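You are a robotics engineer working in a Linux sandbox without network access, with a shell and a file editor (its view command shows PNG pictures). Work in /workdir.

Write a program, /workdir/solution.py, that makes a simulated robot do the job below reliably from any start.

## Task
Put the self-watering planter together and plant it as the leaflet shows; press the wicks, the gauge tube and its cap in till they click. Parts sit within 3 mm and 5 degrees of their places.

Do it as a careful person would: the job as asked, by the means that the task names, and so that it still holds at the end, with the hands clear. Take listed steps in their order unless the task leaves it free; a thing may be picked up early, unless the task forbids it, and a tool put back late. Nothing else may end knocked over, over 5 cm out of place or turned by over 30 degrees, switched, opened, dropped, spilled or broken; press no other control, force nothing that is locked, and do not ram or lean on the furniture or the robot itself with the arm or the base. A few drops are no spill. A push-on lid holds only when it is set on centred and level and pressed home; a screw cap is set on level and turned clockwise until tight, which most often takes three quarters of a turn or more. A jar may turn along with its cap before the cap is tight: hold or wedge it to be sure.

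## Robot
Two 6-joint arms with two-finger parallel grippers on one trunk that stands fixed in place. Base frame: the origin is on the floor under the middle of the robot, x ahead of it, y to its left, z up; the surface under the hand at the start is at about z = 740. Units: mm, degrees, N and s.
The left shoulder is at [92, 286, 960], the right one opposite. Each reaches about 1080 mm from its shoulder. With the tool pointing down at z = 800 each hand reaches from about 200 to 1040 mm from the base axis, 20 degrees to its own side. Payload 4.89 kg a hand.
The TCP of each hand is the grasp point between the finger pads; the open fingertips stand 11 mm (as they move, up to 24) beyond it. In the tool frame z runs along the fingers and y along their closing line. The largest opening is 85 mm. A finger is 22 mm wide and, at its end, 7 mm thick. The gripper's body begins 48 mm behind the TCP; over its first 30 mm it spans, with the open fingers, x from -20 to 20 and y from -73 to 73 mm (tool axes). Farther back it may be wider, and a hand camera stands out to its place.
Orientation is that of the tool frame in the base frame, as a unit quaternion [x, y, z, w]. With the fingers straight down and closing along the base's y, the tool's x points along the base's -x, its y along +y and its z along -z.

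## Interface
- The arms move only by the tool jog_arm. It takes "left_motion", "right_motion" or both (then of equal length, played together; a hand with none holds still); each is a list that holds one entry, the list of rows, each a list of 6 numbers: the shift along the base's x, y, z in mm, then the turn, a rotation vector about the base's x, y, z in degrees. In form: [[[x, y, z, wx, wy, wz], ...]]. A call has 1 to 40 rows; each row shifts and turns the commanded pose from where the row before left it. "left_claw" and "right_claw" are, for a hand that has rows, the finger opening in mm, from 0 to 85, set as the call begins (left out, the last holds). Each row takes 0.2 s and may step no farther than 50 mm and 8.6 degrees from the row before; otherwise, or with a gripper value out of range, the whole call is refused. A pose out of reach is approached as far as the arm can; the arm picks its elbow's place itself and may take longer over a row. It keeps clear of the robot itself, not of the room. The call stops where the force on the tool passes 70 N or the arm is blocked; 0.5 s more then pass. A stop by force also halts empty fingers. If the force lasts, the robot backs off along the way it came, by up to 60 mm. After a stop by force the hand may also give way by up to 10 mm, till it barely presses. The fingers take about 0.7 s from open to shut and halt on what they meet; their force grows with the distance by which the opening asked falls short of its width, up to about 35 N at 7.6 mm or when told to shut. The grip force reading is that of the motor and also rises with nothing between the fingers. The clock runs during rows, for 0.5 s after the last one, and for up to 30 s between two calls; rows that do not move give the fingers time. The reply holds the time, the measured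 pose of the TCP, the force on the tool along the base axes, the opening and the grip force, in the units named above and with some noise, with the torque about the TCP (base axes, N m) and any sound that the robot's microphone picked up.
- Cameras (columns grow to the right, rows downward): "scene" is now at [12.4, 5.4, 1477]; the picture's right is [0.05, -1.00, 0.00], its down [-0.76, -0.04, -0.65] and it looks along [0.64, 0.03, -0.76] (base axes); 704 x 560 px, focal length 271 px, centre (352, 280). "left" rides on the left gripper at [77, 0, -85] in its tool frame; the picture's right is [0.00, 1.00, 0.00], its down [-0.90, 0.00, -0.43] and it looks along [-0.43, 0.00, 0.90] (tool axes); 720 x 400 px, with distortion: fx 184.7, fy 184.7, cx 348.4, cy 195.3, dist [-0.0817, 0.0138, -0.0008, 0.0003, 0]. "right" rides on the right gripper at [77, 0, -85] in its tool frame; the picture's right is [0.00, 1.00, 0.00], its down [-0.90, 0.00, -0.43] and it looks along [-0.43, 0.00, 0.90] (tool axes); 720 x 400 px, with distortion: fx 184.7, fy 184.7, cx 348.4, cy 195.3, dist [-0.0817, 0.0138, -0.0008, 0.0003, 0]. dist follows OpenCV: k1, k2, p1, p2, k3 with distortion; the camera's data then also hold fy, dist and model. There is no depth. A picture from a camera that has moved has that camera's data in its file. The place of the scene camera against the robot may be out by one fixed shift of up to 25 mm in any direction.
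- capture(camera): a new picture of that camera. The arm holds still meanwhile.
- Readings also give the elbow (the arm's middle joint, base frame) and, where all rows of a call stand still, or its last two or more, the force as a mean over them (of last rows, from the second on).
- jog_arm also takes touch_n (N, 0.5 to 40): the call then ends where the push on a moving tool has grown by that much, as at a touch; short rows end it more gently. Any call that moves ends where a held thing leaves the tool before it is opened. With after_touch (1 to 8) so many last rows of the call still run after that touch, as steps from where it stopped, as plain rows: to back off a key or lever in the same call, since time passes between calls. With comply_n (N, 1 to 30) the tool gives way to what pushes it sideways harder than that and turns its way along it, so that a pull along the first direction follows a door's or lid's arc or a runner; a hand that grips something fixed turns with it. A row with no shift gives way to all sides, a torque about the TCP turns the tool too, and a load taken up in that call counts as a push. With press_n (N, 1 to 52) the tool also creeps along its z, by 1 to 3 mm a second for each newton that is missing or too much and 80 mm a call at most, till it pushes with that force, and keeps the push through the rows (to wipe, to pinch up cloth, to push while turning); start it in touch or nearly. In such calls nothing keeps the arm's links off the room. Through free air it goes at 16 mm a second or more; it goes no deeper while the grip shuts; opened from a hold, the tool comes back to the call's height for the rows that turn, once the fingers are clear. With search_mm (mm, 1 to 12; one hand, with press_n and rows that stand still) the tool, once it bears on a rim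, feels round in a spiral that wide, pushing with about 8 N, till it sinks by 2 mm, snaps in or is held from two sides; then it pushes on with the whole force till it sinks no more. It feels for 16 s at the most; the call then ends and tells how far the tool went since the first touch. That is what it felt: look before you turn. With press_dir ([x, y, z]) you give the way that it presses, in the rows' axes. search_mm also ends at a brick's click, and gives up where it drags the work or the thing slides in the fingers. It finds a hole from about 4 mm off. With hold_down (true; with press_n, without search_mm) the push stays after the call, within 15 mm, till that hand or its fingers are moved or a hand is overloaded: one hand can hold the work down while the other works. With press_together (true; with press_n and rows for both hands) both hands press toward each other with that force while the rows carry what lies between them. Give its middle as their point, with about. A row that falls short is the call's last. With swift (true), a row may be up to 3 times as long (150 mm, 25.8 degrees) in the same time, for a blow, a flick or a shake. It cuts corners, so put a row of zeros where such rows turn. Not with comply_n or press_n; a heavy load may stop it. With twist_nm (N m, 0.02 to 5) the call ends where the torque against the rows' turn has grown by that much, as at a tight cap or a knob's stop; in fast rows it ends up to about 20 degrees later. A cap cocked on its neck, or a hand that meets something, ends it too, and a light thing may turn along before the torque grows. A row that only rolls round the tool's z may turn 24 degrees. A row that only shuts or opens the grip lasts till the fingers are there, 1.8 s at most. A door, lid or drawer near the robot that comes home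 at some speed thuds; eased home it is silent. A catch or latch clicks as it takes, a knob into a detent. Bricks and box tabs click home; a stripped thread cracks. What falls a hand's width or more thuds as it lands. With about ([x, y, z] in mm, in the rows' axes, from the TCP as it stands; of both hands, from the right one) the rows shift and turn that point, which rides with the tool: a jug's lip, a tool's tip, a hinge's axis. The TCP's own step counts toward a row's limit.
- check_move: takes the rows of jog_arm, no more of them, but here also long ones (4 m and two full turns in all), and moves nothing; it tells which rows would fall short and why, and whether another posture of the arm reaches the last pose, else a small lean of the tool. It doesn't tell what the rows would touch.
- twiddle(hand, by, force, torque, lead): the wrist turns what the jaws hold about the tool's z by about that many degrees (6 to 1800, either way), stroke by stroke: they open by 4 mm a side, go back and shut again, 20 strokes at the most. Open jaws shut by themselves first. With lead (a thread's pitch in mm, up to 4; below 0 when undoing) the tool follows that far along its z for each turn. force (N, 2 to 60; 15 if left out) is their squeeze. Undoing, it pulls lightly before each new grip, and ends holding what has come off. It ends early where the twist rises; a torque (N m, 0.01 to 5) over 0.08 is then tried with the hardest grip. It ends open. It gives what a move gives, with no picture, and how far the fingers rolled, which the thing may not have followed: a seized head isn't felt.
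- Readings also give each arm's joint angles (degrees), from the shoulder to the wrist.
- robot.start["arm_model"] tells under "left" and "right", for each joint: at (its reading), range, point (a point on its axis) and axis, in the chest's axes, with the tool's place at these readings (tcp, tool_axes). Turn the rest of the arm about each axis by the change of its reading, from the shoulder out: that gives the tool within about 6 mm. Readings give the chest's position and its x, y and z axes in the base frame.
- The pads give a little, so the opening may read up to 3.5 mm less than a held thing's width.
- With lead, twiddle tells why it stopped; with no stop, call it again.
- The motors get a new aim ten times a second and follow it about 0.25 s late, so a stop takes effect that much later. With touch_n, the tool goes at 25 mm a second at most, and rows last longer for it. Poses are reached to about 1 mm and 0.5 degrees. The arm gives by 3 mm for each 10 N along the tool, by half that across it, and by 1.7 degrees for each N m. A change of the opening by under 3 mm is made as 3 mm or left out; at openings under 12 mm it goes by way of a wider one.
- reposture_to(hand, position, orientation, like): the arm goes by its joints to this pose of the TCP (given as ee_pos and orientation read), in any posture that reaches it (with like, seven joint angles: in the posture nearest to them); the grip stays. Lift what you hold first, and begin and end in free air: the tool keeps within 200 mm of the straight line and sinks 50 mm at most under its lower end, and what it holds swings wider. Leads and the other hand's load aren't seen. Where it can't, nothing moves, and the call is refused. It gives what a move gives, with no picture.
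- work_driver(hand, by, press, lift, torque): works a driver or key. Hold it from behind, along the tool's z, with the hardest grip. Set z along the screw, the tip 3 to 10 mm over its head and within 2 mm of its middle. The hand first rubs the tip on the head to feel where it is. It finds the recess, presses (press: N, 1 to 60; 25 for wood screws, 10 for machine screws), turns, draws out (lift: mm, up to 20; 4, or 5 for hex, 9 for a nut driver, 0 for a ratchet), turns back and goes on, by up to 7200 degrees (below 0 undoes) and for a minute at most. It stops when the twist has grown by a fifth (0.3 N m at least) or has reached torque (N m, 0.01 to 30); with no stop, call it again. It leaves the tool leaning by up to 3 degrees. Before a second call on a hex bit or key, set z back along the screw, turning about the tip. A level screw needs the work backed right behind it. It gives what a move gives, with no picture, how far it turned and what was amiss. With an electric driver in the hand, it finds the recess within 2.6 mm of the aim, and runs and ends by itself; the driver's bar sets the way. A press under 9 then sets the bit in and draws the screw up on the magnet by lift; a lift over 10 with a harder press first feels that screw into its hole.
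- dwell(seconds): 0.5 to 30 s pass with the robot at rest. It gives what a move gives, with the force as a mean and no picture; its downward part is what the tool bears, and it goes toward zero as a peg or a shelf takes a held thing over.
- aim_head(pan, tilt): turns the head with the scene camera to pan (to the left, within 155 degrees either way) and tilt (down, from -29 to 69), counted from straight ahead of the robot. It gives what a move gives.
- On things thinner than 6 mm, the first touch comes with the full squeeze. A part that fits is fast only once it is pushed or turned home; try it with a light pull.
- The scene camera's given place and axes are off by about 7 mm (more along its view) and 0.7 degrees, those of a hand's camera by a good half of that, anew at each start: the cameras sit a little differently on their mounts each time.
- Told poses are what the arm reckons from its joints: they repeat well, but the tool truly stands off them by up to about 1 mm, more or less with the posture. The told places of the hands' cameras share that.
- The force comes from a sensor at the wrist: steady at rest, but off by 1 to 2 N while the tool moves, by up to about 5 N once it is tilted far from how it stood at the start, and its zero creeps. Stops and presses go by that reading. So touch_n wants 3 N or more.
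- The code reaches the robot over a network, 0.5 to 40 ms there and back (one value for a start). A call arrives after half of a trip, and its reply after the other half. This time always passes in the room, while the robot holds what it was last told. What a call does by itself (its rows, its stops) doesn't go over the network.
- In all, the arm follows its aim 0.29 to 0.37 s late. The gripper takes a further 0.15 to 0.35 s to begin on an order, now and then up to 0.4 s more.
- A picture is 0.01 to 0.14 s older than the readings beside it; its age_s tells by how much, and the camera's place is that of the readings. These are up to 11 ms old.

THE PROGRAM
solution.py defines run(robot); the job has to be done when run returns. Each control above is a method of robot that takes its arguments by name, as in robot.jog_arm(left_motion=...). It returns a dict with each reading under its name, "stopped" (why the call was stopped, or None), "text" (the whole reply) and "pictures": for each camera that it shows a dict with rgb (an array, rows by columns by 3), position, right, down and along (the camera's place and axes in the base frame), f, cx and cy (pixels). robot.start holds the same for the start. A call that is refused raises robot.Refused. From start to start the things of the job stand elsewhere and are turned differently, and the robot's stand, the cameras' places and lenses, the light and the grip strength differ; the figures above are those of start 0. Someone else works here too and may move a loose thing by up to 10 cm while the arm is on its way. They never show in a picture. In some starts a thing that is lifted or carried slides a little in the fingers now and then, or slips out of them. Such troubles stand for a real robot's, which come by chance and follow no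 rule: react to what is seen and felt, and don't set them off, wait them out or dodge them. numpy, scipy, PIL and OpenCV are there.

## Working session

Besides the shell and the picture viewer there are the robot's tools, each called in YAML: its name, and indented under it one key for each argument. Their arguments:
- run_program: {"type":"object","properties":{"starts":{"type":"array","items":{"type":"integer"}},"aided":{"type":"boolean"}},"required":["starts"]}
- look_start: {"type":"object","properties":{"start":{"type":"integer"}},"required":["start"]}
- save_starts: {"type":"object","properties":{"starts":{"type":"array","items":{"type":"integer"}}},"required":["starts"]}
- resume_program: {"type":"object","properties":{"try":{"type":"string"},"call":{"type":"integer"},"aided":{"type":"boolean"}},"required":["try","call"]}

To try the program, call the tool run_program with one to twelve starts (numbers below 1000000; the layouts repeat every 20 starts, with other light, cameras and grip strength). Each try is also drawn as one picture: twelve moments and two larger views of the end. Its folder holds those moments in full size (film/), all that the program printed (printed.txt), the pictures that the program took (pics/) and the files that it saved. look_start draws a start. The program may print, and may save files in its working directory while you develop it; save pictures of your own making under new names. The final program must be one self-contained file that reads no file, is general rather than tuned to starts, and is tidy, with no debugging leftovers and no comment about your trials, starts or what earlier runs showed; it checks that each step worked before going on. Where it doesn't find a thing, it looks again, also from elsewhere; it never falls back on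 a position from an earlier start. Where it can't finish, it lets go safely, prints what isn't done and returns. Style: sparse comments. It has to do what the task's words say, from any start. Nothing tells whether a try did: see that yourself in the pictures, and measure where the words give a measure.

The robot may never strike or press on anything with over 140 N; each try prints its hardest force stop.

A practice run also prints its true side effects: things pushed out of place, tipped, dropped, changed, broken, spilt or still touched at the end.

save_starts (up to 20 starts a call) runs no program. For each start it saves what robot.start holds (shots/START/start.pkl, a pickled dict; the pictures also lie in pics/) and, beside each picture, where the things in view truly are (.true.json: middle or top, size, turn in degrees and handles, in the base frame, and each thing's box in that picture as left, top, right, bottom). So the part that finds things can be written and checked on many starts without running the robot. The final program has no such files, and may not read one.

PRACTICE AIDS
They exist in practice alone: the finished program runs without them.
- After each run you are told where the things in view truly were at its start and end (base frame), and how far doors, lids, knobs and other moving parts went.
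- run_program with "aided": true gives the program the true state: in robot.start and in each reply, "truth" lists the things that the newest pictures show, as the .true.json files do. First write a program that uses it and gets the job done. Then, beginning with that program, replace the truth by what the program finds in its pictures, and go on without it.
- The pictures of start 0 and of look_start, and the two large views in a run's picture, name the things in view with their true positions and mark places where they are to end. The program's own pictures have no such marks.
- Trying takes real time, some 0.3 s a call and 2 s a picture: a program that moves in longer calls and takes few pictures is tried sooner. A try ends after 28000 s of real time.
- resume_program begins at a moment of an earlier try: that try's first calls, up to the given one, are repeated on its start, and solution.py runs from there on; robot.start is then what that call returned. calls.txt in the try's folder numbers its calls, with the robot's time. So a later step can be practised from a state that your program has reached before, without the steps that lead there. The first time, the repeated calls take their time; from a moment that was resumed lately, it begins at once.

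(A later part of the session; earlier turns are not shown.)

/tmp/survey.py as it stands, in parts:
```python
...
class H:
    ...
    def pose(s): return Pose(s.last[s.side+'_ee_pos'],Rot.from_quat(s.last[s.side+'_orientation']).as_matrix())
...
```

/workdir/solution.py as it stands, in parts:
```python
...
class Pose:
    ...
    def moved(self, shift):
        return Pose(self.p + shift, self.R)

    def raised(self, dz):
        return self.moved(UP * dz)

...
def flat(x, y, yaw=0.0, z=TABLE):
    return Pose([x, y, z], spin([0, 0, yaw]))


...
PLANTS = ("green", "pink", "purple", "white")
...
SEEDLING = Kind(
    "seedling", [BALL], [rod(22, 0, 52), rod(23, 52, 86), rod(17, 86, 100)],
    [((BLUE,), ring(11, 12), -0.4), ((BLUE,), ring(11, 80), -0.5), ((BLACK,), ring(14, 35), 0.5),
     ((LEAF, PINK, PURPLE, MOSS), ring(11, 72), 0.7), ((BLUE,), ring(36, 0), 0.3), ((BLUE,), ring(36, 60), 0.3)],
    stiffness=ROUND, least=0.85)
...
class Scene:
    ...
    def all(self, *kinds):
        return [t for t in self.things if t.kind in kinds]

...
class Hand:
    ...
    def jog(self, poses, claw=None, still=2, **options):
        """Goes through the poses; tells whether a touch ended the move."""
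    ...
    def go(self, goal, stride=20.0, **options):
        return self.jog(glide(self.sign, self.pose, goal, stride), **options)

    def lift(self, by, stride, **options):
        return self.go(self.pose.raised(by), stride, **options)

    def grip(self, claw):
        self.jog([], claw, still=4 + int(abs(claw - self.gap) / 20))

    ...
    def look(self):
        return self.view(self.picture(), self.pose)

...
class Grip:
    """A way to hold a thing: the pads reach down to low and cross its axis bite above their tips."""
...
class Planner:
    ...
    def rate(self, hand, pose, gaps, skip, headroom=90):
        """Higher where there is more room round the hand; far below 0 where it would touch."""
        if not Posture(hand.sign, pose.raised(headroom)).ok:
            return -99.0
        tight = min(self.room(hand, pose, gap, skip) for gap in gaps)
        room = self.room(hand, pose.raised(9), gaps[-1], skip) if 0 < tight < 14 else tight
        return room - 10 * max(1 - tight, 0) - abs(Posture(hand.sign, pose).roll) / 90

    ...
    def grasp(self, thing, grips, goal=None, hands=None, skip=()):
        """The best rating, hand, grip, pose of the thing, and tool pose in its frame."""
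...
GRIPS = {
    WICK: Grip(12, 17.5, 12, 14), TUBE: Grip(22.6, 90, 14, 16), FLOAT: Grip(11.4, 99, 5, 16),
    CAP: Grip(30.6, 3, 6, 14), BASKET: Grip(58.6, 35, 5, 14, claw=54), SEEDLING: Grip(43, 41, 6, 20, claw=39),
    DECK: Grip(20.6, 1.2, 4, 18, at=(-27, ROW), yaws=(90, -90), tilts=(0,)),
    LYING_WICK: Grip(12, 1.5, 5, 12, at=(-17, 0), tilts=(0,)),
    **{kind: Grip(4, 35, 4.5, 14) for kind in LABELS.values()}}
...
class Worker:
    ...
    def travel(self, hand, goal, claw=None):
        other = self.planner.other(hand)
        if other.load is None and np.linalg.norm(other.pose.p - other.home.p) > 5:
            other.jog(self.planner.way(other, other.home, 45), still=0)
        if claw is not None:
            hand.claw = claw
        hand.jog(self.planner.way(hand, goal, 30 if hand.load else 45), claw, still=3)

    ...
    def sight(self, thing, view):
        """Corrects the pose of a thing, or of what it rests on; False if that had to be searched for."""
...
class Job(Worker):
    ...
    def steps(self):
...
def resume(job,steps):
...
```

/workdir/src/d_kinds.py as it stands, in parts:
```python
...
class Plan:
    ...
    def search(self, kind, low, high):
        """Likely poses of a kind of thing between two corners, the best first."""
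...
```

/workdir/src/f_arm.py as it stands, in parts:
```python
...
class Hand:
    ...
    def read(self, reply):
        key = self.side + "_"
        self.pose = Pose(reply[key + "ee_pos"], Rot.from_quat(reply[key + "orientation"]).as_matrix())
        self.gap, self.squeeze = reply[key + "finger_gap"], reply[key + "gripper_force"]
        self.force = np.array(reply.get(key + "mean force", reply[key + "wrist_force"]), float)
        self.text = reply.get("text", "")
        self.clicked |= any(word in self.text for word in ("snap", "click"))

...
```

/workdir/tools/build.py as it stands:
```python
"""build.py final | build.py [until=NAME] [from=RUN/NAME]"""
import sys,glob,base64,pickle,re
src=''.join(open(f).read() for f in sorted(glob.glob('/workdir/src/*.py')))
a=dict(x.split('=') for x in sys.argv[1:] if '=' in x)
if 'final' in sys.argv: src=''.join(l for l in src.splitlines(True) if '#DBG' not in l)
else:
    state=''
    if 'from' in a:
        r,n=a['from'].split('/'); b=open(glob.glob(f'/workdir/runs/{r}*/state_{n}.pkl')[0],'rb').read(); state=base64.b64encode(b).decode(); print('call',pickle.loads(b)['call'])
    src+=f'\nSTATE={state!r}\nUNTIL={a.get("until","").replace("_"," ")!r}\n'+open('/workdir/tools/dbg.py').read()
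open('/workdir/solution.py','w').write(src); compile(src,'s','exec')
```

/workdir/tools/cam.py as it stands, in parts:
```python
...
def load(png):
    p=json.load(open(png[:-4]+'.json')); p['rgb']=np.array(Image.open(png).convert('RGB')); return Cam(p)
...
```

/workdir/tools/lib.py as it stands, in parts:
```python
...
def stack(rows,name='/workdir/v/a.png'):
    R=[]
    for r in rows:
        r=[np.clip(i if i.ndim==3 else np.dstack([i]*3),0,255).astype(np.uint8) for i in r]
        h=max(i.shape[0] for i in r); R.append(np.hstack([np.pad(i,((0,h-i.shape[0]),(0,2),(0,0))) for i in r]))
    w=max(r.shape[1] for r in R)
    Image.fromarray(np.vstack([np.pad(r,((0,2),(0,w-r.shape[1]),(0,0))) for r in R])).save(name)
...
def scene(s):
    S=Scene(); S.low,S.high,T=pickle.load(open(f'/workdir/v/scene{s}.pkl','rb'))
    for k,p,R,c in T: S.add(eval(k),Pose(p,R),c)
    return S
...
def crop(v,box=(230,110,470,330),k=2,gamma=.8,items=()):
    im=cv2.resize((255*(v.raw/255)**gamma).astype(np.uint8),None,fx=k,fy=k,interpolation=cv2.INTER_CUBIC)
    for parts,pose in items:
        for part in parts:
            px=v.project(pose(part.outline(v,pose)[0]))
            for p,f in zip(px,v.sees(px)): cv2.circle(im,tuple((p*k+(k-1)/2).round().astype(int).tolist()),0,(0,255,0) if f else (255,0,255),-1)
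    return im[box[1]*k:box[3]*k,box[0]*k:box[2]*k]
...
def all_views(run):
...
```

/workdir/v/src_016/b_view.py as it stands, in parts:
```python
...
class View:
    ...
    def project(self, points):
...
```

```bash
cd /workdir; python tools/build.py from=017_start11/green_seedling; cat >> solution.py <<'E'

def run(robot):
    job=Job(robot); resume(job,job.steps())
    for colour in ('green','pink'):
        t=next(t for t in job.scene.all(SEEDLING) if t.colour==colour)
        for low,tilts in ((12,(42,-42)),(26,(42,-42)),(38,(42,-42)),(62,(0,))):
            g=Grip(43,low,6,20,tilts=tilts)
            score,hand,g,t.pose,tool=job.planner.grasp(t,[g],hands=[job.hands[1]])
            if score<-10: print('skip',score); continue
            job.travel(hand,(t.pose*tool).raised(100),63); job.sight(t,hand.look())
            hand.go((t.pose*tool).raised(60),12)
            if hand.go(t.pose*tool,4,touch_n=4): print('touch',hand.pose.p-(t.pose*tool).p)
            out=[]
            try:
              for c in range(46,30,-1):
                hand.grip(c+4); hand.grip(c)
                if hand.squeeze>.45: out.append((c,hand.gap,hand.squeeze))
                if hand.squeeze>(.7 if low>50 else 6): break
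            except Trouble as e: out.append(('LEFT',c,hand.gap))
            print(colour,low,tilts[0],out)
            hand.grip(63); hand.lift(100,10)
E
```

```text
call 384
```

resume_program:
  try: "017_start11"
  call: 384

```text
start 11: the program ran to its end; ended at 1217 s after 279 calls; force stops 0; side effects: sw plant0 broken; sw plant1 broken; picture: runs/021_start11/film.png
truly, at the start (base frame, mm): stoneware trough middle [595.0, 20.0, 777.0], turned -90.0 degrees; planter deck middle [737.0, 20.0, 752.0], turned -90.0 degrees; gauge float middle [727.0, 355.0, 799.0], turned 178.0 degrees; mesh basket middle [483.0, 143.0, 762.0], turned -157.0 degrees; green shamrock seedling middle [458.0, -301.0, 790.0], turned -170.0 degrees; green plant label middle [749.0, -365.0, 769.0], turned -90.0 degrees; mesh basket middle [477.0, 303.0, 762.0], turned -74.0 degrees; pink cyclamen seedling middle [579.0, -255.0, 792.0], turned -52.0 degrees; pink plant label middle [793.0, -366.0, 769.0], turned -90.0 degrees; mesh basket middle [903.0, 315.0, 762.0], turned -107.0 degrees; purple shamrock seedling middle [607.0, -347.0, 790.0], turned -86.0 degrees; purple plant label middle [793.0, -286.0, 769.0], turned -90.0 degrees; mesh basket middle [576.0, 374.0, 762.0], turned 178.0 degrees; white cyclamen seedling middle [472.0, -213.0, 792.0], turned 85.0 degrees; white plant label middle [749.0, -285.0, 769.0], turned -90.0 degrees; clay wick middle [779.0, 428.0, 764.0], turned 178.0 degrees
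truly, at the end (base frame, mm): stoneware trough middle [595.0, 20.0, 777.0], turned -90.0 degrees; planter deck middle [595.0, 20.0, 818.0], turned -90.0 degrees; gauge float middle [607.0, -130.0, 802.0], turned 145.0 degrees; mesh basket middle [608.0, 9.0, 805.0], turned 173.0 degrees; green shamrock seedling middle [457.0, -295.0, 790.0], turned -169.0 degrees; green plant label middle [749.0, -365.0, 769.0], turned -90.0 degrees; mesh basket middle [608.0, -65.0, 805.0], turned -119.0 degrees; pink cyclamen seedling middle [578.0, -257.0, 792.0], turned -52.0 degrees; pink plant label middle [793.0, -366.0, 769.0], turned -90.0 degrees; mesh basket middle [608.0, 158.0, 805.0], turned -121.0 degrees; purple shamrock seedling middle [607.0, -347.0, 790.0], turned -86.0 degrees; purple plant label middle [793.0, -286.0, 769.0], turned -90.0 degrees; mesh basket middle [607.0, 84.0, 805.0], turned 119.0 degrees; white cyclamen seedling middle [472.0, -213.0, 792.0], turned 85.0 degrees; white plant label middle [749.0, -285.0, 769.0], turned -90.0 degrees; clay wick middle [607.0, 10.0, 767.0], turned 0.0 degrees
green 12 42 [(41, 41.1, 0.6), (40, 40.0, 4.2), (39, 40.0, 4.2), ('LEFT', 38, 38.5)]
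green 26 42 [(35, 35.5, 0.6), ('LEFT', 34, 34.4)]
green 38 42 []
green 62 0 []
pink 12 42 [('LEFT', 40, 43.7)]
pink 26 42 [(38, 38.9, 0.6), (37, 38.1, 3.6), (36, 38.1, 4.9), (35, 37.7, 7.9)]
pink 38 42 [(40, 40.3, 0.7), ('LEFT', 39, 39.2)]
pink 62 0 [(34, 33.3, 2.9)]
```

```bash
cd /workdir; python - <<'E'
import re
out=[];
for l in open('runs/021_start11/log.txt'):
    if 'see' in l: print(' '.join(out)); out=[]; print(l.strip())
    elif '!' in l: out.append('LEFT'+re.search(r'row (\d+)',l)[1] if 'left the' in l else l.strip()[:60])
    elif '~ r' in l:
        m=re.search(r'F \[(.*?)\] gap (\S+) (\S+)',l); F=[float(x) for x in m[1].split()]
        if float(m[2])<62 and (float(m[3])>.3 or out and out[-1].startswith('LEFT') or max(map(abs,F))>1.6): out.append(f'{l.split()[0]}:{float(m[2]):.1f}/{float(m[3]):.1f}{F}')
print(' '.join(out))
E
grep -n "width\|size" shots/11/pics/000_scene.true.json | head -0; python - <<'E'
import json,glob
for s in (0,4,9,10,11,12,13):
    T={}
    for f in glob.glob(f'/workdir/shots/{s}/pics/*.true.json'):
        for t in json.load(open(f))['things']:
            if 'seedling' in t['name']: T[t['name'][:5]]=t['size']
    print(s,T)
E
```

```text
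387   see green seedling q 0.00 by [0.0 0.0 0.0] 0.00

393 found again green seedling [459.2 -301.5 740.0] [458.9 -302.0 740.0] 30.00
396:50.0/0.1[-0.8, 1.5, 1.8] 397:45.9/0.0[-0.8, 1.5, 1.8] 398:49.2/0.0[-0.8, 1.5, 1.8] 399:45.1/0.0[-0.8, 1.6, 1.9] 400:48.1/0.0[-0.8, 1.5, 1.9] 401:44.0/0.1[-0.8, 1.5, 1.9] 402:47.4/0.2[-0.8, 1.5, 1.9] 403:43.3/0.1[-0.8, 1.5, 1.9] 404:45.9/0.0[-0.8, 1.5, 1.9] 405:42.2/0.1[-0.8, 1.5, 1.9] 406:45.1/0.1[-0.8, 1.6, 1.9] 407:41.1/0.6[-0.7, 1.5, 1.9] 408:44.0/0.0[-0.8, 1.5, 1.9] 409:40.0/4.2[-0.6, 1.4, 2.4] 410:43.3/0.1[-0.7, 1.5, 2.0] 411:40.0/4.2[-0.6, 1.4, 2.5] 412:42.5/0.0[-0.7, 1.4, 2.1] LEFT4 413:38.5/0.0[-0.5, 1.5, 3.3]
417   see green seedling q 0.00 by [0.0 0.0 0.0] 0.00

423 found again green seedling [458.1 -298.1 740.0] [459.2 -301.5 740.0] 30.00
426:50.3/0.0[-0.5, 1.4, 1.9] 427:46.2/0.1[-0.5, 1.4, 1.9] 428:49.2/0.0[-0.5, 1.4, 1.9] 429:45.1/0.1[-0.5, 1.4, 1.9] 430:48.5/0.1[-0.5, 1.4, 1.9] 431:44.4/0.0[-0.5, 1.4, 1.9] 432:47.4/0.1[-0.5, 1.4, 1.9] 433:43.3/0.1[-0.5, 1.4, 1.9] 434:46.2/0.0[-0.5, 1.4, 1.9] 435:42.5/0.1[-0.5, 1.4, 1.9] 436:45.1/0.0[-0.5, 1.4, 1.9] 437:41.1/0.0[-0.4, 1.4, 1.9] 438:44.4/0.1[-0.5, 1.4, 1.9] 439:40.3/0.1[-0.4, 1.4, 1.9] 440:43.3/0.0[-0.5, 1.4, 1.9] 441:39.2/0.1[-0.5, 1.4, 1.9] 442:42.5/0.0[-0.4, 1.4, 1.9] 443:38.5/0.0[-0.4, 1.3, 1.9] 444:41.1/0.0[-0.5, 1.4, 1.9] 445:37.4/0.0[-0.5, 1.4, 1.9] 446:40.3/0.1[-0.4, 1.4, 1.9] 447:36.3/0.1[-0.4, 1.4, 1.9] 448:39.2/0.1[-0.4, 1.4, 1.9] 449:35.5/0.6[-0.4, 1.4, 1.9] 450:38.5/0.2[-0.4, 1.5, 1.9] LEFT4 451:34.4/0.1[-0.4, 1.4, 2.4]
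455   see green seedling q 0.00 by [0.0 0.0 0.0] 0.00

461 found again green seedling [457.9 -294.8 740.0] [458.1 -298.1 740.0] 15.00
464:50.3/0.0[-0.3, 1.7, 1.9] 465:46.2/0.1[-0.3, 1.7, 1.8] 466:49.2/0.0[-0.3, 1.7, 1.8] 467:45.1/0.0[-0.3, 1.7, 1.9] 468:48.5/0.1[-0.3, 1.7, 1.9] 469:44.4/0.2[-0.3, 1.6, 1.8] 470:47.4/0.1[-0.3, 1.6, 1.8] 471:43.3/0.0[-0.3, 1.6, 1.9] 472:46.2/0.0[-0.3, 1.6, 1.9] 473:42.5/0.1[-0.3, 1.6, 1.9] 474:45.1/0.0[-0.2, 1.6, 1.9] 475:41.1/0.1[-0.2, 1.6, 1.9] 476:44.4/0.1[-0.2, 1.6, 1.9] 477:40.3/0.0[-0.2, 1.6, 1.9] 478:43.3/0.1[-0.2, 1.6, 1.9] 479:39.2/0.0[-0.2, 1.6, 1.9] 480:42.5/0.0[-0.2, 1.7, 1.9] 481:38.5/0.0[-0.2, 1.6, 1.9] 482:41.1/0.0[-0.1, 1.6, 1.9] 483:37.4/0.0[-0.2, 1.6, 1.9] 484:40.3/0.0[-0.2, 1.6, 1.9] 485:36.3/0.0[-0.2, 1.6, 1.9] 486:39.2/0.1[-0.2, 1.7, 1.8] 487:35.1/0.1[-0.2, 1.7, 1.9] 488:38.5/0.0[-0.2, 1.7, 1.8] 489:34.4/0.0[-0.2, 1.7, 1.8] 490:37.4/0.0[-0.2, 1.7, 1.8] 491:33.3/0.0[-0.2, 1.6, 1.9] 492:36.3/0.0[-0.2, 1.6, 1.8] 493:32.6/0.0[-0.2, 1.6, 1.8] 494:35.1/0.0[-0.2, 1.6, 1.9] 495:31.1/0.0[-0.2, 1.6, 1.8]
499   see green seedling q 0.07 by [0.2 -0.0 0.0] -0.00

505 found again green seedling [457.5 -292.5 740.0] [457.9 -294.8 740.0] -15.00

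543   see pink seedling q 0.00 by [0.0 0.0 0.0] 0.00

549 found again pink seedling [579.4 -254.9 740.0] [579.7 -254.8 740.0] 0.00
552:50.3/0.1[-1.4, 1.8, 2.3] 553:46.2/0.1[-1.4, 1.8, 2.3] 554:49.2/0.0[-1.4, 1.9, 2.3] 555:45.1/0.1[-1.4, 1.9, 2.3] 556:48.5/0.1[-1.4, 1.9, 2.3] 557:44.4/0.0[-1.4, 1.9, 2.3] 558:47.4/0.0[-1.4, 1.9, 2.4] 559:43.3/0.1[-1.4, 1.9, 2.3] 560:46.2/0.0[-1.4, 1.8, 2.3] 561:42.5/0.0[-1.4, 1.9, 2.3] 562:45.1/0.0[-1.4, 1.9, 2.3] 563:41.4/0.1[-1.4, 1.8, 2.4] 564:44.4/0.1[-1.4, 1.9, 2.4] LEFT4 565:43.7/0.0[-1.3, 1.9, 2.7]
569   see pink seedling q 0.00 by [0.0 0.0 0.0] 0.00

575 found again pink seedling [579.1 -253.7 740.0] [579.4 -254.9 740.0] -15.00
578:50.3/0.1[-0.3, 1.9, 2.1] 579:46.2/0.0[-0.3, 1.9, 2.1] 580:49.2/0.0[-0.3, 1.9, 2.0] 581:45.1/0.1[-0.3, 1.9, 2.0] 582:48.5/0.0[-0.3, 1.9, 2.0] 583:44.4/0.0[-0.4, 1.9, 2.1] 584:47.4/0.0[-0.3, 1.9, 2.0] 585:43.3/0.1[-0.3, 2.0, 2.1] 586:46.2/0.1[-0.3, 2.0, 2.1] 587:42.5/0.0[-0.3, 1.9, 2.1] 588:45.1/0.1[-0.3, 1.9, 2.1] 589:41.1/0.1[-0.3, 2.0, 2.1] 590:44.4/0.1[-0.3, 2.0, 2.1] 591:40.3/0.0[-0.3, 2.0, 2.1] 592:43.3/0.1[-0.3, 2.0, 2.1] 593:39.2/0.0[-0.3, 2.0, 2.1] 594:42.5/0.1[-0.3, 2.0, 2.1] 595:38.9/0.6[-0.2, 2.0, 2.2] 596:41.4/0.1[-0.3, 1.9, 2.1] 597:38.1/3.6[-0.2, 1.9, 2.4] 598:40.7/0.1[-0.2, 1.9, 2.2] 599:38.1/4.9[-0.1, 1.8, 2.6] 600:40.3/0.0[-0.5, 1.7, 2.9] 601:37.7/7.9[-0.6, 1.6, 2.5]
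605   see pink seedling q 0.00 by [0.0 0.0 0.0] 0.00

611 found again pink seedling [579.5 -255.7 740.0] [579.1 -253.7 740.0] -15.00
614:50.3/0.2[-0.7, 1.1, 2.5] 615:46.2/0.0[-0.7, 1.2, 2.5] 616:49.2/0.0[-0.7, 1.1, 2.5] 617:45.1/0.0[-0.7, 1.1, 2.5] 618:48.5/0.0[-0.7, 1.1, 2.5] 619:44.4/0.1[-0.6, 1.1, 2.5] 620:47.4/0.1[-0.6, 1.1, 2.6] 621:43.3/0.1[-0.6, 1.1, 2.6] 622:46.2/0.1[-0.6, 1.1, 2.5] 623:42.5/0.1[-0.6, 1.1, 2.6] 624:45.1/0.1[-0.6, 1.1, 2.6] 625:41.1/0.1[-0.6, 1.1, 2.6] 626:44.4/0.1[-0.6, 1.1, 2.6] 627:40.3/0.7[-0.6, 1.0, 2.6] 628:43.7/0.1[-0.6, 1.1, 2.6] LEFT4 629:39.2/0.0[-0.5, 1.0, 2.9]
633   see pink seedling q 0.38 by [0.3 0.2 0.0] 0.00
661:33.3/2.9[-0.6, -0.3, 2.3]
0 {'green': [43.0, 43.0, 100.0], 'pink ': [47.0, 45.0, 104.0], 'purpl': [43.0, 46.0, 100.0], 'white': [47.0, 44.0, 104.0]}
4 {'green': [43.0, 43.0, 100.0], 'pink ': [47.0, 45.0, 104.0], 'purpl': [43.0, 46.0, 100.0], 'white': [47.0, 44.0, 104.0]}
9 {'green': [43.0, 43.0, 100.0], 'pink ': [47.0, 45.0, 104.0], 'purpl': [43.0, 46.0, 100.0], 'white': [47.0, 44.0, 104.0]}
10 {'green': [43.0, 43.0, 100.0], 'pink ': [47.0, 45.0, 104.0], 'purpl': [43.0, 46.0, 100.0], 'white': [47.0, 44.0, 104.0]}
11 {'green': [43.0, 43.0, 100.0], 'pink ': [47.0, 45.0, 104.0], 'purpl': [43.0, 46.0, 100.0], 'white': [47.0, 44.0, 104.0]}
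12 {'green': [43.0, 43.0, 100.0], 'pink ': [47.0, 45.0, 104.0], 'purpl': [43.0, 46.0, 100.0], 'white': [47.0, 44.0, 104.0]}
13 {'green': [43.0, 43.0, 100.0], 'pink ': [47.0, 45.0, 104.0], 'purpl': [43.0, 46.0, 100.0], 'white': [47.0, 44.0, 104.0]}
```

```bash
cd /workdir; export OMP_NUM_THREADS=1; python - <<'E'
exec(open('tools/lib.py').read())
A=[v for v in all_views('021_start11')]
print([v.n for v in A])
R=[]
for col,ns in (('green',(389,419,457,501)),('pink',(545,571,607,633))):
    r=[]
    for v in A:
        if v.n in ns:
            t=[t for t in v.things if t.colour==col and t.kind is SEEDLING][0]
            c=v.project(t.pose([0,0,45])).astype(int); r.append(crop(v,(c[0]-35,c[1]-35,c[0]+35,c[1]+35),4,.6,[(SEEDLING.edges,t.pose)]))
    R.append(r)
stack(R)
E
```

```text
[387, 389, 391, 393, 417, 419, 421, 423, 455, 457, 459, 461, 499, 501, 503, 505, 543, 545, 547, 549, 569, 571, 573, 575, 605, 607, 609, 611, 633]
```

View /workdir/v/a.png

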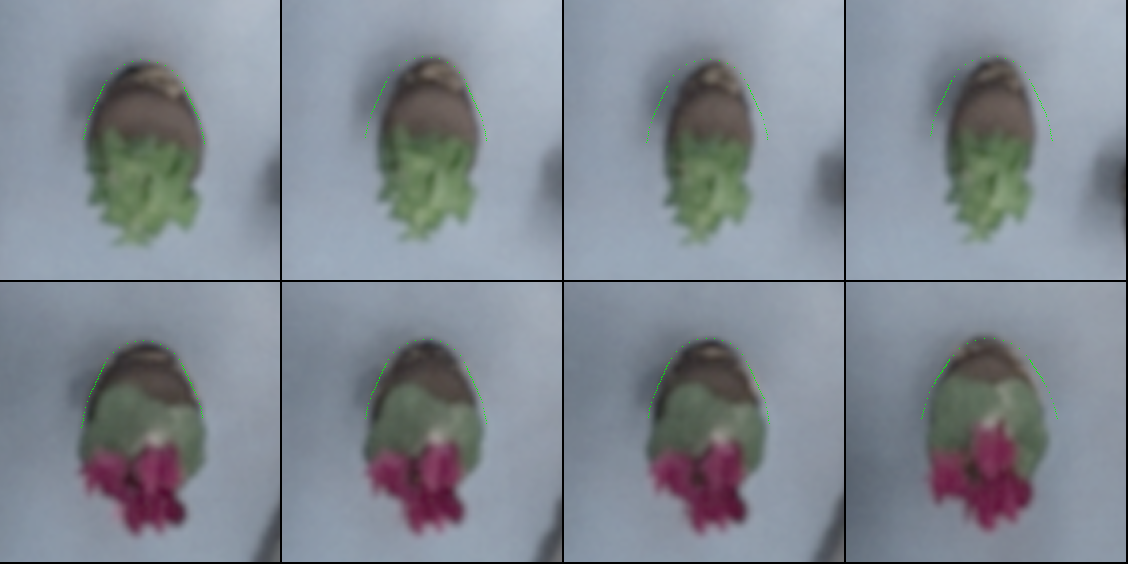

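```bash
cd /workdir; cat > /tmp/probe.py <<'E'

def run(robot):
    job=Job(robot); resume(job,job.steps())
    for colour,mode in (('green',0),('pink',1),('purple',0),('white',1)):
        t=next(t for t in job.scene.all(SEEDLING) if t.colour==colour)
        score,hand,g,t.pose,tool=job.planner.grasp(t,[GRIPS[SEEDLING]])
        job.travel(hand,(t.pose*tool).raised(85),63); job.sight(t,hand.look())
        hand.go((t.pose*tool).raised(70),12,still=3); job.sight(t,hand.look())
        if hand.go(t.pose*tool,4,touch_n=4): print('touch',hand.pose.p-(t.pose*tool).p)
        out=[]
        try:
          for c in (range(44,30,-1) if mode==0 else (45,42,39,36,33,30,27)):
            if mode==0: hand.grip(c+4)
            hand.grip(c)
            out.append(f'{c}:{hand.gap}/{hand.squeeze}')
        except Trouble as e: out.append(f'LEFT {c}:{hand.gap}')
        print(colour,*out)
        hand.grip(63); hand.lift(100,10)
    hand.grip(0); hand.grip(0); print('shut',hand.gap,hand.squeeze)
E
python tools/build.py from=017_start13/green_seedling; cat /tmp/probe.py >> solution.py
```

```text
call 360
```

resume_program:
  try: "017_start13"
  call: 360

```text
start 13: the program ran to its end; ended at 911 s after 83 calls; force stops 0; side effects: sw plant0 broken; sw plant1 broken; sw plant2 broken; sw plant3 broken; picture: runs/022_start13/film.png
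truly, at the start (base frame, mm): stoneware trough middle [645.0, 20.0, 777.0], turned -90.0 degrees; planter deck middle [779.0, -5.0, 752.0], turned -88.0 degrees; gauge float middle [775.0, 345.0, 799.0], turned 180.0 degrees; mesh basket middle [522.0, -76.0, 762.0], turned -11.0 degrees; green shamrock seedling middle [1009.0, -320.0, 790.0], turned 101.0 degrees; green plant label middle [771.0, -377.0, 769.0], turned -75.0 degrees; mesh basket middle [520.0, 288.0, 762.0], turned -131.0 degrees; pink cyclamen seedling middle [504.0, -200.0, 792.0], turned 60.0 degrees; pink plant label middle [813.0, -366.0, 769.0], turned -75.0 degrees; mesh basket middle [534.0, 186.0, 762.0], turned -149.0 degrees; purple shamrock seedling middle [408.0, -80.0, 790.0], turned -140.0 degrees; purple plant label middle [792.0, -288.0, 769.0], turned -75.0 degrees; mesh basket middle [614.0, 400.0, 762.0], turned -48.0 degrees; white cyclamen seedling middle [517.0, -324.0, 792.0], turned -77.0 degrees; white plant label middle [750.0, -300.0, 769.0], turned -75.0 degrees; clay wick middle [621.0, 322.0, 746.0], turned 101.0 degrees
truly, at the end (base frame, mm): stoneware trough middle [645.0, 20.0, 777.0], turned -90.0 degrees; planter deck middle [646.0, 20.0, 818.0], turned -90.0 degrees; gauge float middle [657.0, -130.0, 802.0], turned 125.0 degrees; mesh basket middle [658.0, 10.0, 805.0], turned 4.0 degrees; green shamrock seedling middle [1011.0, -320.0, 790.0], turned 101.0 degrees; green plant label middle [771.0, -377.0, 769.0], turned -75.0 degrees; mesh basket middle [658.0, -64.0, 805.0], turned -176.0 degrees; pink cyclamen seedling middle [504.0, -199.0, 792.0], turned 60.0 degrees; pink plant label middle [813.0, -366.0, 769.0], turned -75.0 degrees; mesh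 basket middle [658.0, 83.0, 805.0], turned -89.0 degrees; purple shamrock seedling middle [409.0, -79.0, 790.0], turned -140.0 degrees; purple plant label middle [792.0, -288.0, 769.0], turned -75.0 degrees; mesh basket middle [657.0, 158.0, 805.0], turned -78.0 degrees; white cyclamen seedling middle [517.0, -323.0, 792.0], turned -76.0 degrees; white plant label middle [750.0, -300.0, 769.0], turned -75.0 degrees; gauge tube middle [657.0, -130.0, 806.0], turned 135.0 degrees
green 44:44.1/0.0 43:43.0/0.1 42:42.0/0.4 41:41.6/1.4 40:40.2/5.7 39:40.9/4.6 38:39.9/8.6 37:39.5/10.2 36:38.5/10.9 35:37.4/12.1 34:36.4/12.5 33:35.7/12.1 32:35.3/14.0 31:34.3/14.8
pink 45:45.5/0.1 42:43.0/4.4 39:42.0/10.2 36:39.2/12.2 33:36.8/14.5 30:33.9/14.0 27:31.1/15.8
purple 44:44.1/0.0 43:42.7/0.1 42:42.3/1.2 LEFT 41:41.3
white 45:45.1/0.5 42:44.1/6.7 39:41.6/8.0 36:39.2/10.2 33:36.8/13.3 30:33.6/14.2 27:31.1/17.7
shut 0.0 29.2
```

```bash
cd /workdir; cat > /tmp/probe.py <<'E'

def run(robot):
    job=Job(robot); resume(job,job.steps())
    for colour in PLANTS:
        t=next(t for t in job.scene.all(SEEDLING) if t.colour==colour)
        score,hand,g,t.pose,tool=job.planner.grasp(t,[GRIPS[SEEDLING]])
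        job.travel(hand,(t.pose*tool).raised(85),63); job.sight(t,hand.look())
        hand.go((t.pose*tool).raised(70),12,still=3); job.sight(t,hand.look())
        if hand.go(t.pose*tool,4,touch_n=4): print('touch',hand.pose.p-(t.pose*tool).p)
        out=[]; c=45.5
        try:
          for k in range(6):
            while c>38:
                hand.grip(c+3.5); f0=hand.force[2]; hand.grip(c)
                if hand.squeeze>=1.0: break
                c-=0.4
            s=f'{c:.1f}:{hand.gap}/{hand.squeeze}'
            p=hand.pose; hand.lift(12,4,still=3); s+=f'>{hand.squeeze},w{f0-hand.force[2]:.1f}'
            hand.jog([hand.pose.moved([x,0,0]) for x in (10,0,-10,0)]); hand.go(p,3); s+=f'>{hand.squeeze}'
            out.append(s); c+=0.4
        except Trouble as e: out.append(f'LEFT {c}:{hand.gap}')
        print(colour,*out)
        hand.grip(63); hand.lift(100,10)
    hand.grip(0); hand.grip(0); print('shut',hand.gap,hand.squeeze)
E
python tools/build.py from=017_start11/green_seedling; cat /tmp/probe.py >> solution.py
```

```text
call 384
```

resume_program:
  try: "017_start11"
  call: 384

```text
start 11: the program ran to its end; ended at 1051 s after 187 calls; force stops 0; side effects: sw plant0 broken; sw plant1 broken; sw plant3 broken; picture: runs/023_start11/film.png
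truly, at the start (base frame, mm): stoneware trough middle [595.0, 20.0, 777.0], turned -90.0 degrees; planter deck middle [737.0, 20.0, 752.0], turned -90.0 degrees; gauge float middle [727.0, 355.0, 799.0], turned 178.0 degrees; mesh basket middle [483.0, 143.0, 762.0], turned -157.0 degrees; green shamrock seedling middle [458.0, -301.0, 790.0], turned -170.0 degrees; green plant label middle [749.0, -365.0, 769.0], turned -90.0 degrees; mesh basket middle [477.0, 303.0, 762.0], turned -74.0 degrees; pink cyclamen seedling middle [579.0, -255.0, 792.0], turned -52.0 degrees; pink plant label middle [793.0, -366.0, 769.0], turned -90.0 degrees; mesh basket middle [903.0, 315.0, 762.0], turned -107.0 degrees; purple shamrock seedling middle [607.0, -347.0, 790.0], turned -86.0 degrees; purple plant label middle [793.0, -286.0, 769.0], turned -90.0 degrees; mesh basket middle [576.0, 374.0, 762.0], turned 178.0 degrees; white cyclamen seedling middle [472.0, -213.0, 792.0], turned 85.0 degrees; white plant label middle [749.0, -285.0, 769.0], turned -90.0 degrees; clay wick middle [779.0, 428.0, 764.0], turned 178.0 degrees
truly, at the end (base frame, mm): stoneware trough middle [595.0, 20.0, 777.0], turned -90.0 degrees; planter deck middle [595.0, 20.0, 818.0], turned -90.0 degrees; gauge float middle [607.0, -130.0, 802.0], turned 145.0 degrees; mesh basket middle [608.0, 9.0, 805.0], turned 173.0 degrees; green shamrock seedling middle [459.0, -302.0, 790.0], turned -170.0 degrees; green plant label middle [749.0, -365.0, 769.0], turned -90.0 degrees; mesh basket middle [608.0, -65.0, 805.0], turned -119.0 degrees; pink cyclamen seedling middle [578.0, -254.0, 792.0], turned -51.0 degrees; pink plant label middle [793.0, -366.0, 769.0], turned -90.0 degrees; mesh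 basket middle [608.0, 158.0, 805.0], turned -121.0 degrees; purple shamrock seedling middle [607.0, -347.0, 790.0], turned -85.0 degrees; purple plant label middle [793.0, -286.0, 769.0], turned -90.0 degrees; mesh basket middle [607.0, 84.0, 805.0], turned 119.0 degrees; white cyclamen seedling middle [463.0, -218.0, 792.0], turned 85.0 degrees; white plant label middle [749.0, -285.0, 769.0], turned -90.0 degrees; clay wick middle [607.0, 10.0, 767.0], turned 0.0 degrees
green 42.3:42.5/1.1>0.5,w1.4>0.2 LEFT 41.500000000000014:41.4
pink LEFT 41.90000000000001:42.2
purple 41.5:42.2/1.3>1.5,w1.9>1.9 41.9:42.5/1.5>1.4,w1.2>1.1 41.5:42.2/1.6>1.3,w0.8>0.3 41.5:42.2/1.3>1.6,w1.9>2.1 41.9:42.5/1.7>1.2,w0.9>1.1 41.5:42.2/1.3>1.2,w1.2>1.2
white 42.3:42.5/1.3>0.8,w1.7>0.2 41.5:42.2/1.1>1.2,w1.0>0.9 41.1:41.4/1.7>1.7,w1.5>1.4 LEFT 40.70000000000002:40.7
shut 0.0 27.1
```

```bash
cd /workdir; cat > /tmp/probe.py <<'E'

def run(robot):
    job=Job(robot); resume(job,job.steps()); k=0
    for colour in PLANTS:
        t=next(t for t in job.scene.all(SEEDLING) if t.colour==colour)
        score,hand,g,t.pose,tool=job.planner.grasp(t,[GRIPS[SEEDLING]])
        job.travel(hand,(t.pose*tool).raised(85),63); job.sight(t,hand.look())
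        hand.go((t.pose*tool).raised(70),12,still=3); job.sight(t,hand.look())
        if hand.go(t.pose*tool,4,touch_n=4): print('touch',hand.pose.p-(t.pose*tool).p)
        out=[]; w=42.6
        for i in range(9):
            travel=(20,17,14,11,8,5)[k%6]; k+=1
            hand.grip(w+travel); left=''
            try: hand.jog([],w-2.6,still=5)
            except Trouble: left='LEFT'
            g0,s0=hand.gap,hand.squeeze; hand.jog([],still=4)
            out.append(f'[{travel} {w-2.6:.1f} {left}{g0}/{s0} {hand.gap}/{hand.squeeze}]')
            w=hand.gap if hand.squeeze>2 else w-3
            if w<24: break
        print(colour,*out)
        hand.grip(63); hand.lift(100,10)
E
python tools/build.py from=017_start11/green_seedling; cat /tmp/probe.py >> solution.py
```

```text
call 384
```

resume_program:
  try: "017_start11"
  call: 384

```text
start 11: the program ran to its end; ended at 1000 s after 137 calls; force stops 0; side effects: sw plant0 broken; sw plant1 broken; sw plant2 broken; sw plant3 broken; picture: runs/024_start11/film.png
truly, at the start (base frame, mm): stoneware trough middle [595.0, 20.0, 777.0], turned -90.0 degrees; planter deck middle [737.0, 20.0, 752.0], turned -90.0 degrees; gauge float middle [727.0, 355.0, 799.0], turned 178.0 degrees; mesh basket middle [483.0, 143.0, 762.0], turned -157.0 degrees; green shamrock seedling middle [458.0, -301.0, 790.0], turned -170.0 degrees; green plant label middle [749.0, -365.0, 769.0], turned -90.0 degrees; mesh basket middle [477.0, 303.0, 762.0], turned -74.0 degrees; pink cyclamen seedling middle [579.0, -255.0, 792.0], turned -52.0 degrees; pink plant label middle [793.0, -366.0, 769.0], turned -90.0 degrees; mesh basket middle [903.0, 315.0, 762.0], turned -107.0 degrees; purple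 shamrock seedling middle [607.0, -347.0, 790.0], turned -86.0 degrees; purple plant label middle [793.0, -286.0, 769.0], turned -90.0 degrees; mesh basket middle [576.0, 374.0, 762.0], turned 178.0 degrees; white cyclamen seedling middle [472.0, -213.0, 792.0], turned 85.0 degrees; white plant label middle [749.0, -285.0, 769.0], turned -90.0 degrees; clay wick middle [779.0, 428.0, 764.0], turned 178.0 degrees
truly, at the end (base frame, mm): stoneware trough middle [595.0, 20.0, 777.0], turned -90.0 degrees; planter deck middle [595.0, 20.0, 818.0], turned -90.0 degrees; gauge float middle [607.0, -130.0, 802.0], turned 145.0 degrees; mesh basket middle [608.0, 9.0, 805.0], turned 173.0 degrees; green shamrock seedling middle [458.0, -302.0, 790.0], turned -170.0 degrees; green plant label middle [749.0, -365.0, 769.0], turned -90.0 degrees; mesh basket middle [608.0, -65.0, 805.0], turned -119.0 degrees; pink cyclamen seedling middle [578.0, -255.0, 792.0], turned -51.0 degrees; pink plant label middle [793.0, -366.0, 769.0], turned -90.0 degrees; mesh basket middle [608.0, 158.0, 805.0], turned -121.0 degrees; purple shamrock seedling middle [607.0, -346.0, 790.0], turned -85.0 degrees; purple plant label middle [793.0, -286.0, 769.0], turned -90.0 degrees; mesh basket middle [607.0, 84.0, 805.0], turned 119.0 degrees; white cyclamen seedling middle [472.0, -213.0, 792.0], turned 88.0 degrees; white plant label middle [749.0, -285.0, 769.0], turned -90.0 degrees; clay wick middle [607.0, 10.0, 767.0], turned 0.0 degrees
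green [20 40.0 41.4/3.3 41.4/3.1] [17 38.8 LEFT48.8/0.0 38.9/0.0] [14 35.8 LEFT37.4/0.0 37.4/0.1] [11 32.8 33.3/0.2 33.3/0.0] [8 29.8 31.1/3.7 31.1/3.1] [5 28.5 30.3/8.9 30.3/9.3] [20 27.7 30.0/11.2 30.0/11.4] [17 27.4 29.6/9.9 29.6/9.9] [14 27.0 29.6/10.9 29.6/10.8]
pink [11 40.0 42.2/5.5 42.2/5.8] [8 39.6 41.4/6.7 41.4/7.1] [5 38.8 LEFT48.5/0.0 38.5/0.0] [20 35.8 36.3/2.4 36.3/2.5] [17 33.7 35.5/7.2 35.5/6.9] [14 32.9 35.1/10.3 35.1/9.9] [11 32.5 34.8/11.1 34.8/11.5] [8 32.2 35.1/10.5 35.1/11.0] [5 32.5 35.1/11.1 35.1/11.2]
purple [20 40.0 41.1/5.3 41.1/5.5] [17 38.5 LEFT41.1/0.1 38.9/1.0] [14 35.5 37.4/7.2 37.4/7.6] [11 34.8 37.4/8.7 37.4/8.5] [8 34.8 37.4/9.1 37.4/8.7] [5 34.8 37.4/9.5 37.4/9.0] [20 34.8 37.4/9.7 37.4/8.9] [17 34.8 37.4/8.7 37.4/8.7] [14 34.8 37.4/9.5 37.4/9.1]
white [11 40.0 41.4/5.0 41.1/5.2] [8 38.5 40.0/7.1 40.0/6.7] [5 37.4 LEFT38.1/0.1 38.1/0.2] [20 34.4 34.8/0.6 34.8/0.2] [17 31.4 LEFT31.1/0.5 31.1/0.1] [14 28.4 29.6/4.1 29.6/3.6] [11 27.0 29.2/9.5 29.2/9.7] [8 26.6 28.9/10.3 28.9/10.5] [5 26.3 28.9/11.4 28.9/11.8]
```

```bash
cd /workdir; cat > /tmp/probe.py <<'E'

def run(robot):
    job=Job(robot); resume(job,job.steps()); k=0
    for colour,claw in zip(PLANTS,CLAWS):
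        t=next(t for t in job.scene.all(SEEDLING) if t.colour==colour)
        score,hand,g,t.pose,tool=job.planner.grasp(t,[GRIPS[SEEDLING]])
        job.travel(hand,(t.pose*tool).raised(85),63); job.sight(t,hand.look())
        hand.go((t.pose*tool).raised(70),12,still=3); job.sight(t,hand.look())
        if hand.go(t.pose*tool,4,touch_n=4): print('touch',hand.pose.p-(t.pose*tool).p)
        out=[]; left=''
        if claw<20:
            r=robot.twiddle(hand=hand.side,by=-claw*40,force=3,lead=-0.5); hand.read(r); print(r['text'][:100].replace('\n',' '),'...',r['text'][-250:].replace('\n',' '),hand.gap,hand.squeeze)
            r=robot.dwell(seconds=1); hand.read(r); print(hand.gap,hand.squeeze)
        else:
            try: hand.grip(claw)
            except Trouble: left='LEFT'
        g0,s0=hand.gap,hand.squeeze
        try: hand.jog([],still=4)
        except Trouble: left+='L2'
        print(colour,claw,left,g0,s0,hand.gap,hand.squeeze)
        hand.grip(63); hand.lift(100,10)
E
python tools/build.py from=017_start11/green_seedling; cat /tmp/probe.py >> solution.py; echo "CLAWS=(39,39,39,5)" >> solution.py
```

```text
call 384
```

resume_program:
  try: "017_start11"
  call: 384

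```text
start 11: the program ran to its end; ended at 832 s after 38 calls; force stops 0; side effects: sw plant0 broken; sw plant2 broken; sw plant3 broken; picture: runs/025_start11/film.png
truly, at the start (base frame, mm): stoneware trough middle [595.0, 20.0, 777.0], turned -90.0 degrees; planter deck middle [737.0, 20.0, 752.0], turned -90.0 degrees; gauge float middle [727.0, 355.0, 799.0], turned 178.0 degrees; mesh basket middle [483.0, 143.0, 762.0], turned -157.0 degrees; green shamrock seedling middle [458.0, -301.0, 790.0], turned -170.0 degrees; green plant label middle [749.0, -365.0, 769.0], turned -90.0 degrees; mesh basket middle [477.0, 303.0, 762.0], turned -74.0 degrees; pink cyclamen seedling middle [579.0, -255.0, 792.0], turned -52.0 degrees; pink plant label middle [793.0, -366.0, 769.0], turned -90.0 degrees; mesh basket middle [903.0, 315.0, 762.0], turned -107.0 degrees; purple shamrock seedling middle [607.0, -347.0, 790.0], turned -86.0 degrees; purple plant label middle [793.0, -286.0, 769.0], turned -90.0 degrees; mesh basket middle [576.0, 374.0, 762.0], turned 178.0 degrees; white cyclamen seedling middle [472.0, -213.0, 792.0], turned 85.0 degrees; white plant label middle [749.0, -285.0, 769.0], turned -90.0 degrees; clay wick middle [779.0, 428.0, 764.0], turned 178.0 degrees
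truly, at the end (base frame, mm): stoneware trough middle [595.0, 20.0, 777.0], turned -90.0 degrees; planter deck middle [595.0, 20.0, 818.0], turned -90.0 degrees; gauge float middle [607.0, -130.0, 802.0], turned 145.0 degrees; mesh basket middle [608.0, 9.0, 805.0], turned 173.0 degrees; green shamrock seedling middle [459.0, -302.0, 790.0], turned -170.0 degrees; green plant label middle [749.0, -365.0, 769.0], turned -90.0 degrees; mesh basket middle [608.0, -65.0, 805.0], turned -119.0 degrees; pink cyclamen seedling middle [579.0, -255.0, 792.0], turned -52.0 degrees; mesh basket middle [608.0, 158.0, 805.0], turned -121.0 degrees; purple shamrock seedling middle [607.0, -348.0, 790.0], turned -86.0 degrees; purple plant label middle [793.0, -286.0, 769.0], turned -90.0 degrees; mesh basket middle [607.0, 84.0, 805.0], turned 119.0 degrees; white cyclamen seedling middle [472.0, -218.0, 792.0], turned -144.0 degrees; white plant label middle [749.0, -285.0, 769.0], turned -90.0 degrees; clay wick middle [607.0, 10.0, 767.0], turned 0.0 degrees; clay wick middle [607.0, -64.0, 767.0], turned -2.0 degrees
green 39 LEFT 38.9 0.1 38.9 0.5
pink 39  41.1 8.3 41.1 8.7
purple 39 LEFT 39.2 0.0 39.2 0.0
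time_s: 823.5 left_ee_pos: [340.0, 379.2, 1090.8] left_orientation: [-0.001, 1.0, 0.001, 0.001] left ... ght_elbow: [167.9, -393.8, 1370.0] chest position: [-0.0, 0.1, 960.0] chest axes: [[1.0, 0.0, 0.0], [0.0, 1.0, 0.0], [0.0, 0.0, 1.0]] head pan, tilt: [-0.2, 52.3] fingers rolled: -130.0 strokes: 2 stopped: it has come off its thread and is still held 19.6 30.7
19.6 30.8
white 5  19.6 30.8 19.6 30.6
```

```bash
cd /workdir; cat > /tmp/probe.py <<'E'

def run(robot):
    job=Job(robot); resume(job,job.steps()); k=0; hand=job.hands[1]
    for colour in PLANTS:
        t=next(t for t in job.scene.all(SEEDLING) if t.colour==colour)
        tool=GRIPS[SEEDLING].tool(); out=[]
        best=max(range(-90,90,15),key=lambda a:min(job.planner.rate(hand,flat(*t.pose.p[:2],a+b)*tool,(43,63),[t]) for b in TURNS))
        for b in TURNS:
            claw,opening=MODES[k%len(MODES)]; k+=1
            t.pose=flat(*t.pose.p[:2],best+b)
            if job.planner.rate(hand,t.pose*tool,(43,63),[t])<0: continue
            job.travel(hand,(t.pose*tool).raised(85),opening); job.sight(t,hand.look())
            if hand.go(t.pose*tool,4,touch_n=4): out.append('touch')
            left=''
            try: hand.grip(claw)
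            except Trouble: left='LEFT'
            try: hand.jog([],still=2)
            except Trouble: left+='L2'
            out.append(f'[{opening}>{claw} {left}{hand.gap}/{hand.squeeze}]')
            hand.grip(63); hand.lift(85,10)
            if left: break
        print(colour,*out)
E
python tools/build.py from=017_start11/green_seedling; cat /tmp/probe.py >> solution.py; echo "TURNS=(0,90); MODES=((40,63),(40,58),(40,55))" >> solution.py
```

```text
call 384
```

resume_program:
  try: "017_start11"
  call: 384

```text
start 11: the program ran to its end; ended at 890 s after 57 calls; force stops 0; side effects: sw plant1 broken; sw plant3 broken; picture: runs/026_start11/film.png
truly, at the start (base frame, mm): stoneware trough middle [595.0, 20.0, 777.0], turned -90.0 degrees; planter deck middle [737.0, 20.0, 752.0], turned -90.0 degrees; gauge float middle [727.0, 355.0, 799.0], turned 178.0 degrees; mesh basket middle [483.0, 143.0, 762.0], turned -157.0 degrees; green shamrock seedling middle [458.0, -301.0, 790.0], turned -170.0 degrees; green plant label middle [749.0, -365.0, 769.0], turned -90.0 degrees; mesh basket middle [477.0, 303.0, 762.0], turned -74.0 degrees; pink cyclamen seedling middle [579.0, -255.0, 792.0], turned -52.0 degrees; pink plant label middle [793.0, -366.0, 769.0], turned -90.0 degrees; mesh basket middle [903.0, 315.0, 762.0], turned -107.0 degrees; purple shamrock seedling middle [607.0, -347.0, 790.0], turned -86.0 degrees; purple plant label middle [793.0, -286.0, 769.0], turned -90.0 degrees; mesh basket middle [576.0, 374.0, 762.0], turned 178.0 degrees; white cyclamen seedling middle [472.0, -213.0, 792.0], turned 85.0 degrees; white plant label middle [749.0, -285.0, 769.0], turned -90.0 degrees; clay wick middle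 [779.0, 428.0, 764.0], turned 178.0 degrees
truly, at the end (base frame, mm): stoneware trough middle [595.0, 20.0, 777.0], turned -90.0 degrees; planter deck middle [595.0, 20.0, 818.0], turned -90.0 degrees; gauge float middle [607.0, -130.0, 802.0], turned 145.0 degrees; mesh basket middle [608.0, 9.0, 805.0], turned 173.0 degrees; green shamrock seedling middle [459.0, -301.0, 790.0], turned -170.0 degrees; green plant label middle [749.0, -365.0, 769.0], turned -90.0 degrees; mesh basket middle [608.0, -65.0, 805.0], turned -119.0 degrees; pink cyclamen seedling middle [580.0, -255.0, 792.0], turned -53.0 degrees; pink plant label middle [793.0, -366.0, 769.0], turned -90.0 degrees; mesh basket middle [608.0, 158.0, 805.0], turned -121.0 degrees; purple shamrock seedling middle [607.0, -348.0, 790.0], turned -86.0 degrees; purple plant label middle [793.0, -286.0, 769.0], turned -90.0 degrees; mesh basket middle [607.0, 84.0, 805.0], turned 119.0 degrees; white cyclamen seedling middle [474.0, -214.0, 792.0], turned 85.0 degrees; white plant label middle [749.0, -285.0, 769.0], turned -90.0 degrees; clay wick middle [607.0, 10.0, 767.0], turned 0.0 degrees
green [63>40 41.1/2.8] [58>40 41.1/2.8]
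pink [55>40 42.5/6.0] [63>40 LEFT40.3/0.0]
purple [58>40 41.1/5.5] [55>40 41.4/4.4]
white [63>40 41.1/4.0] [58>40 LEFT41.4/3.6]
```

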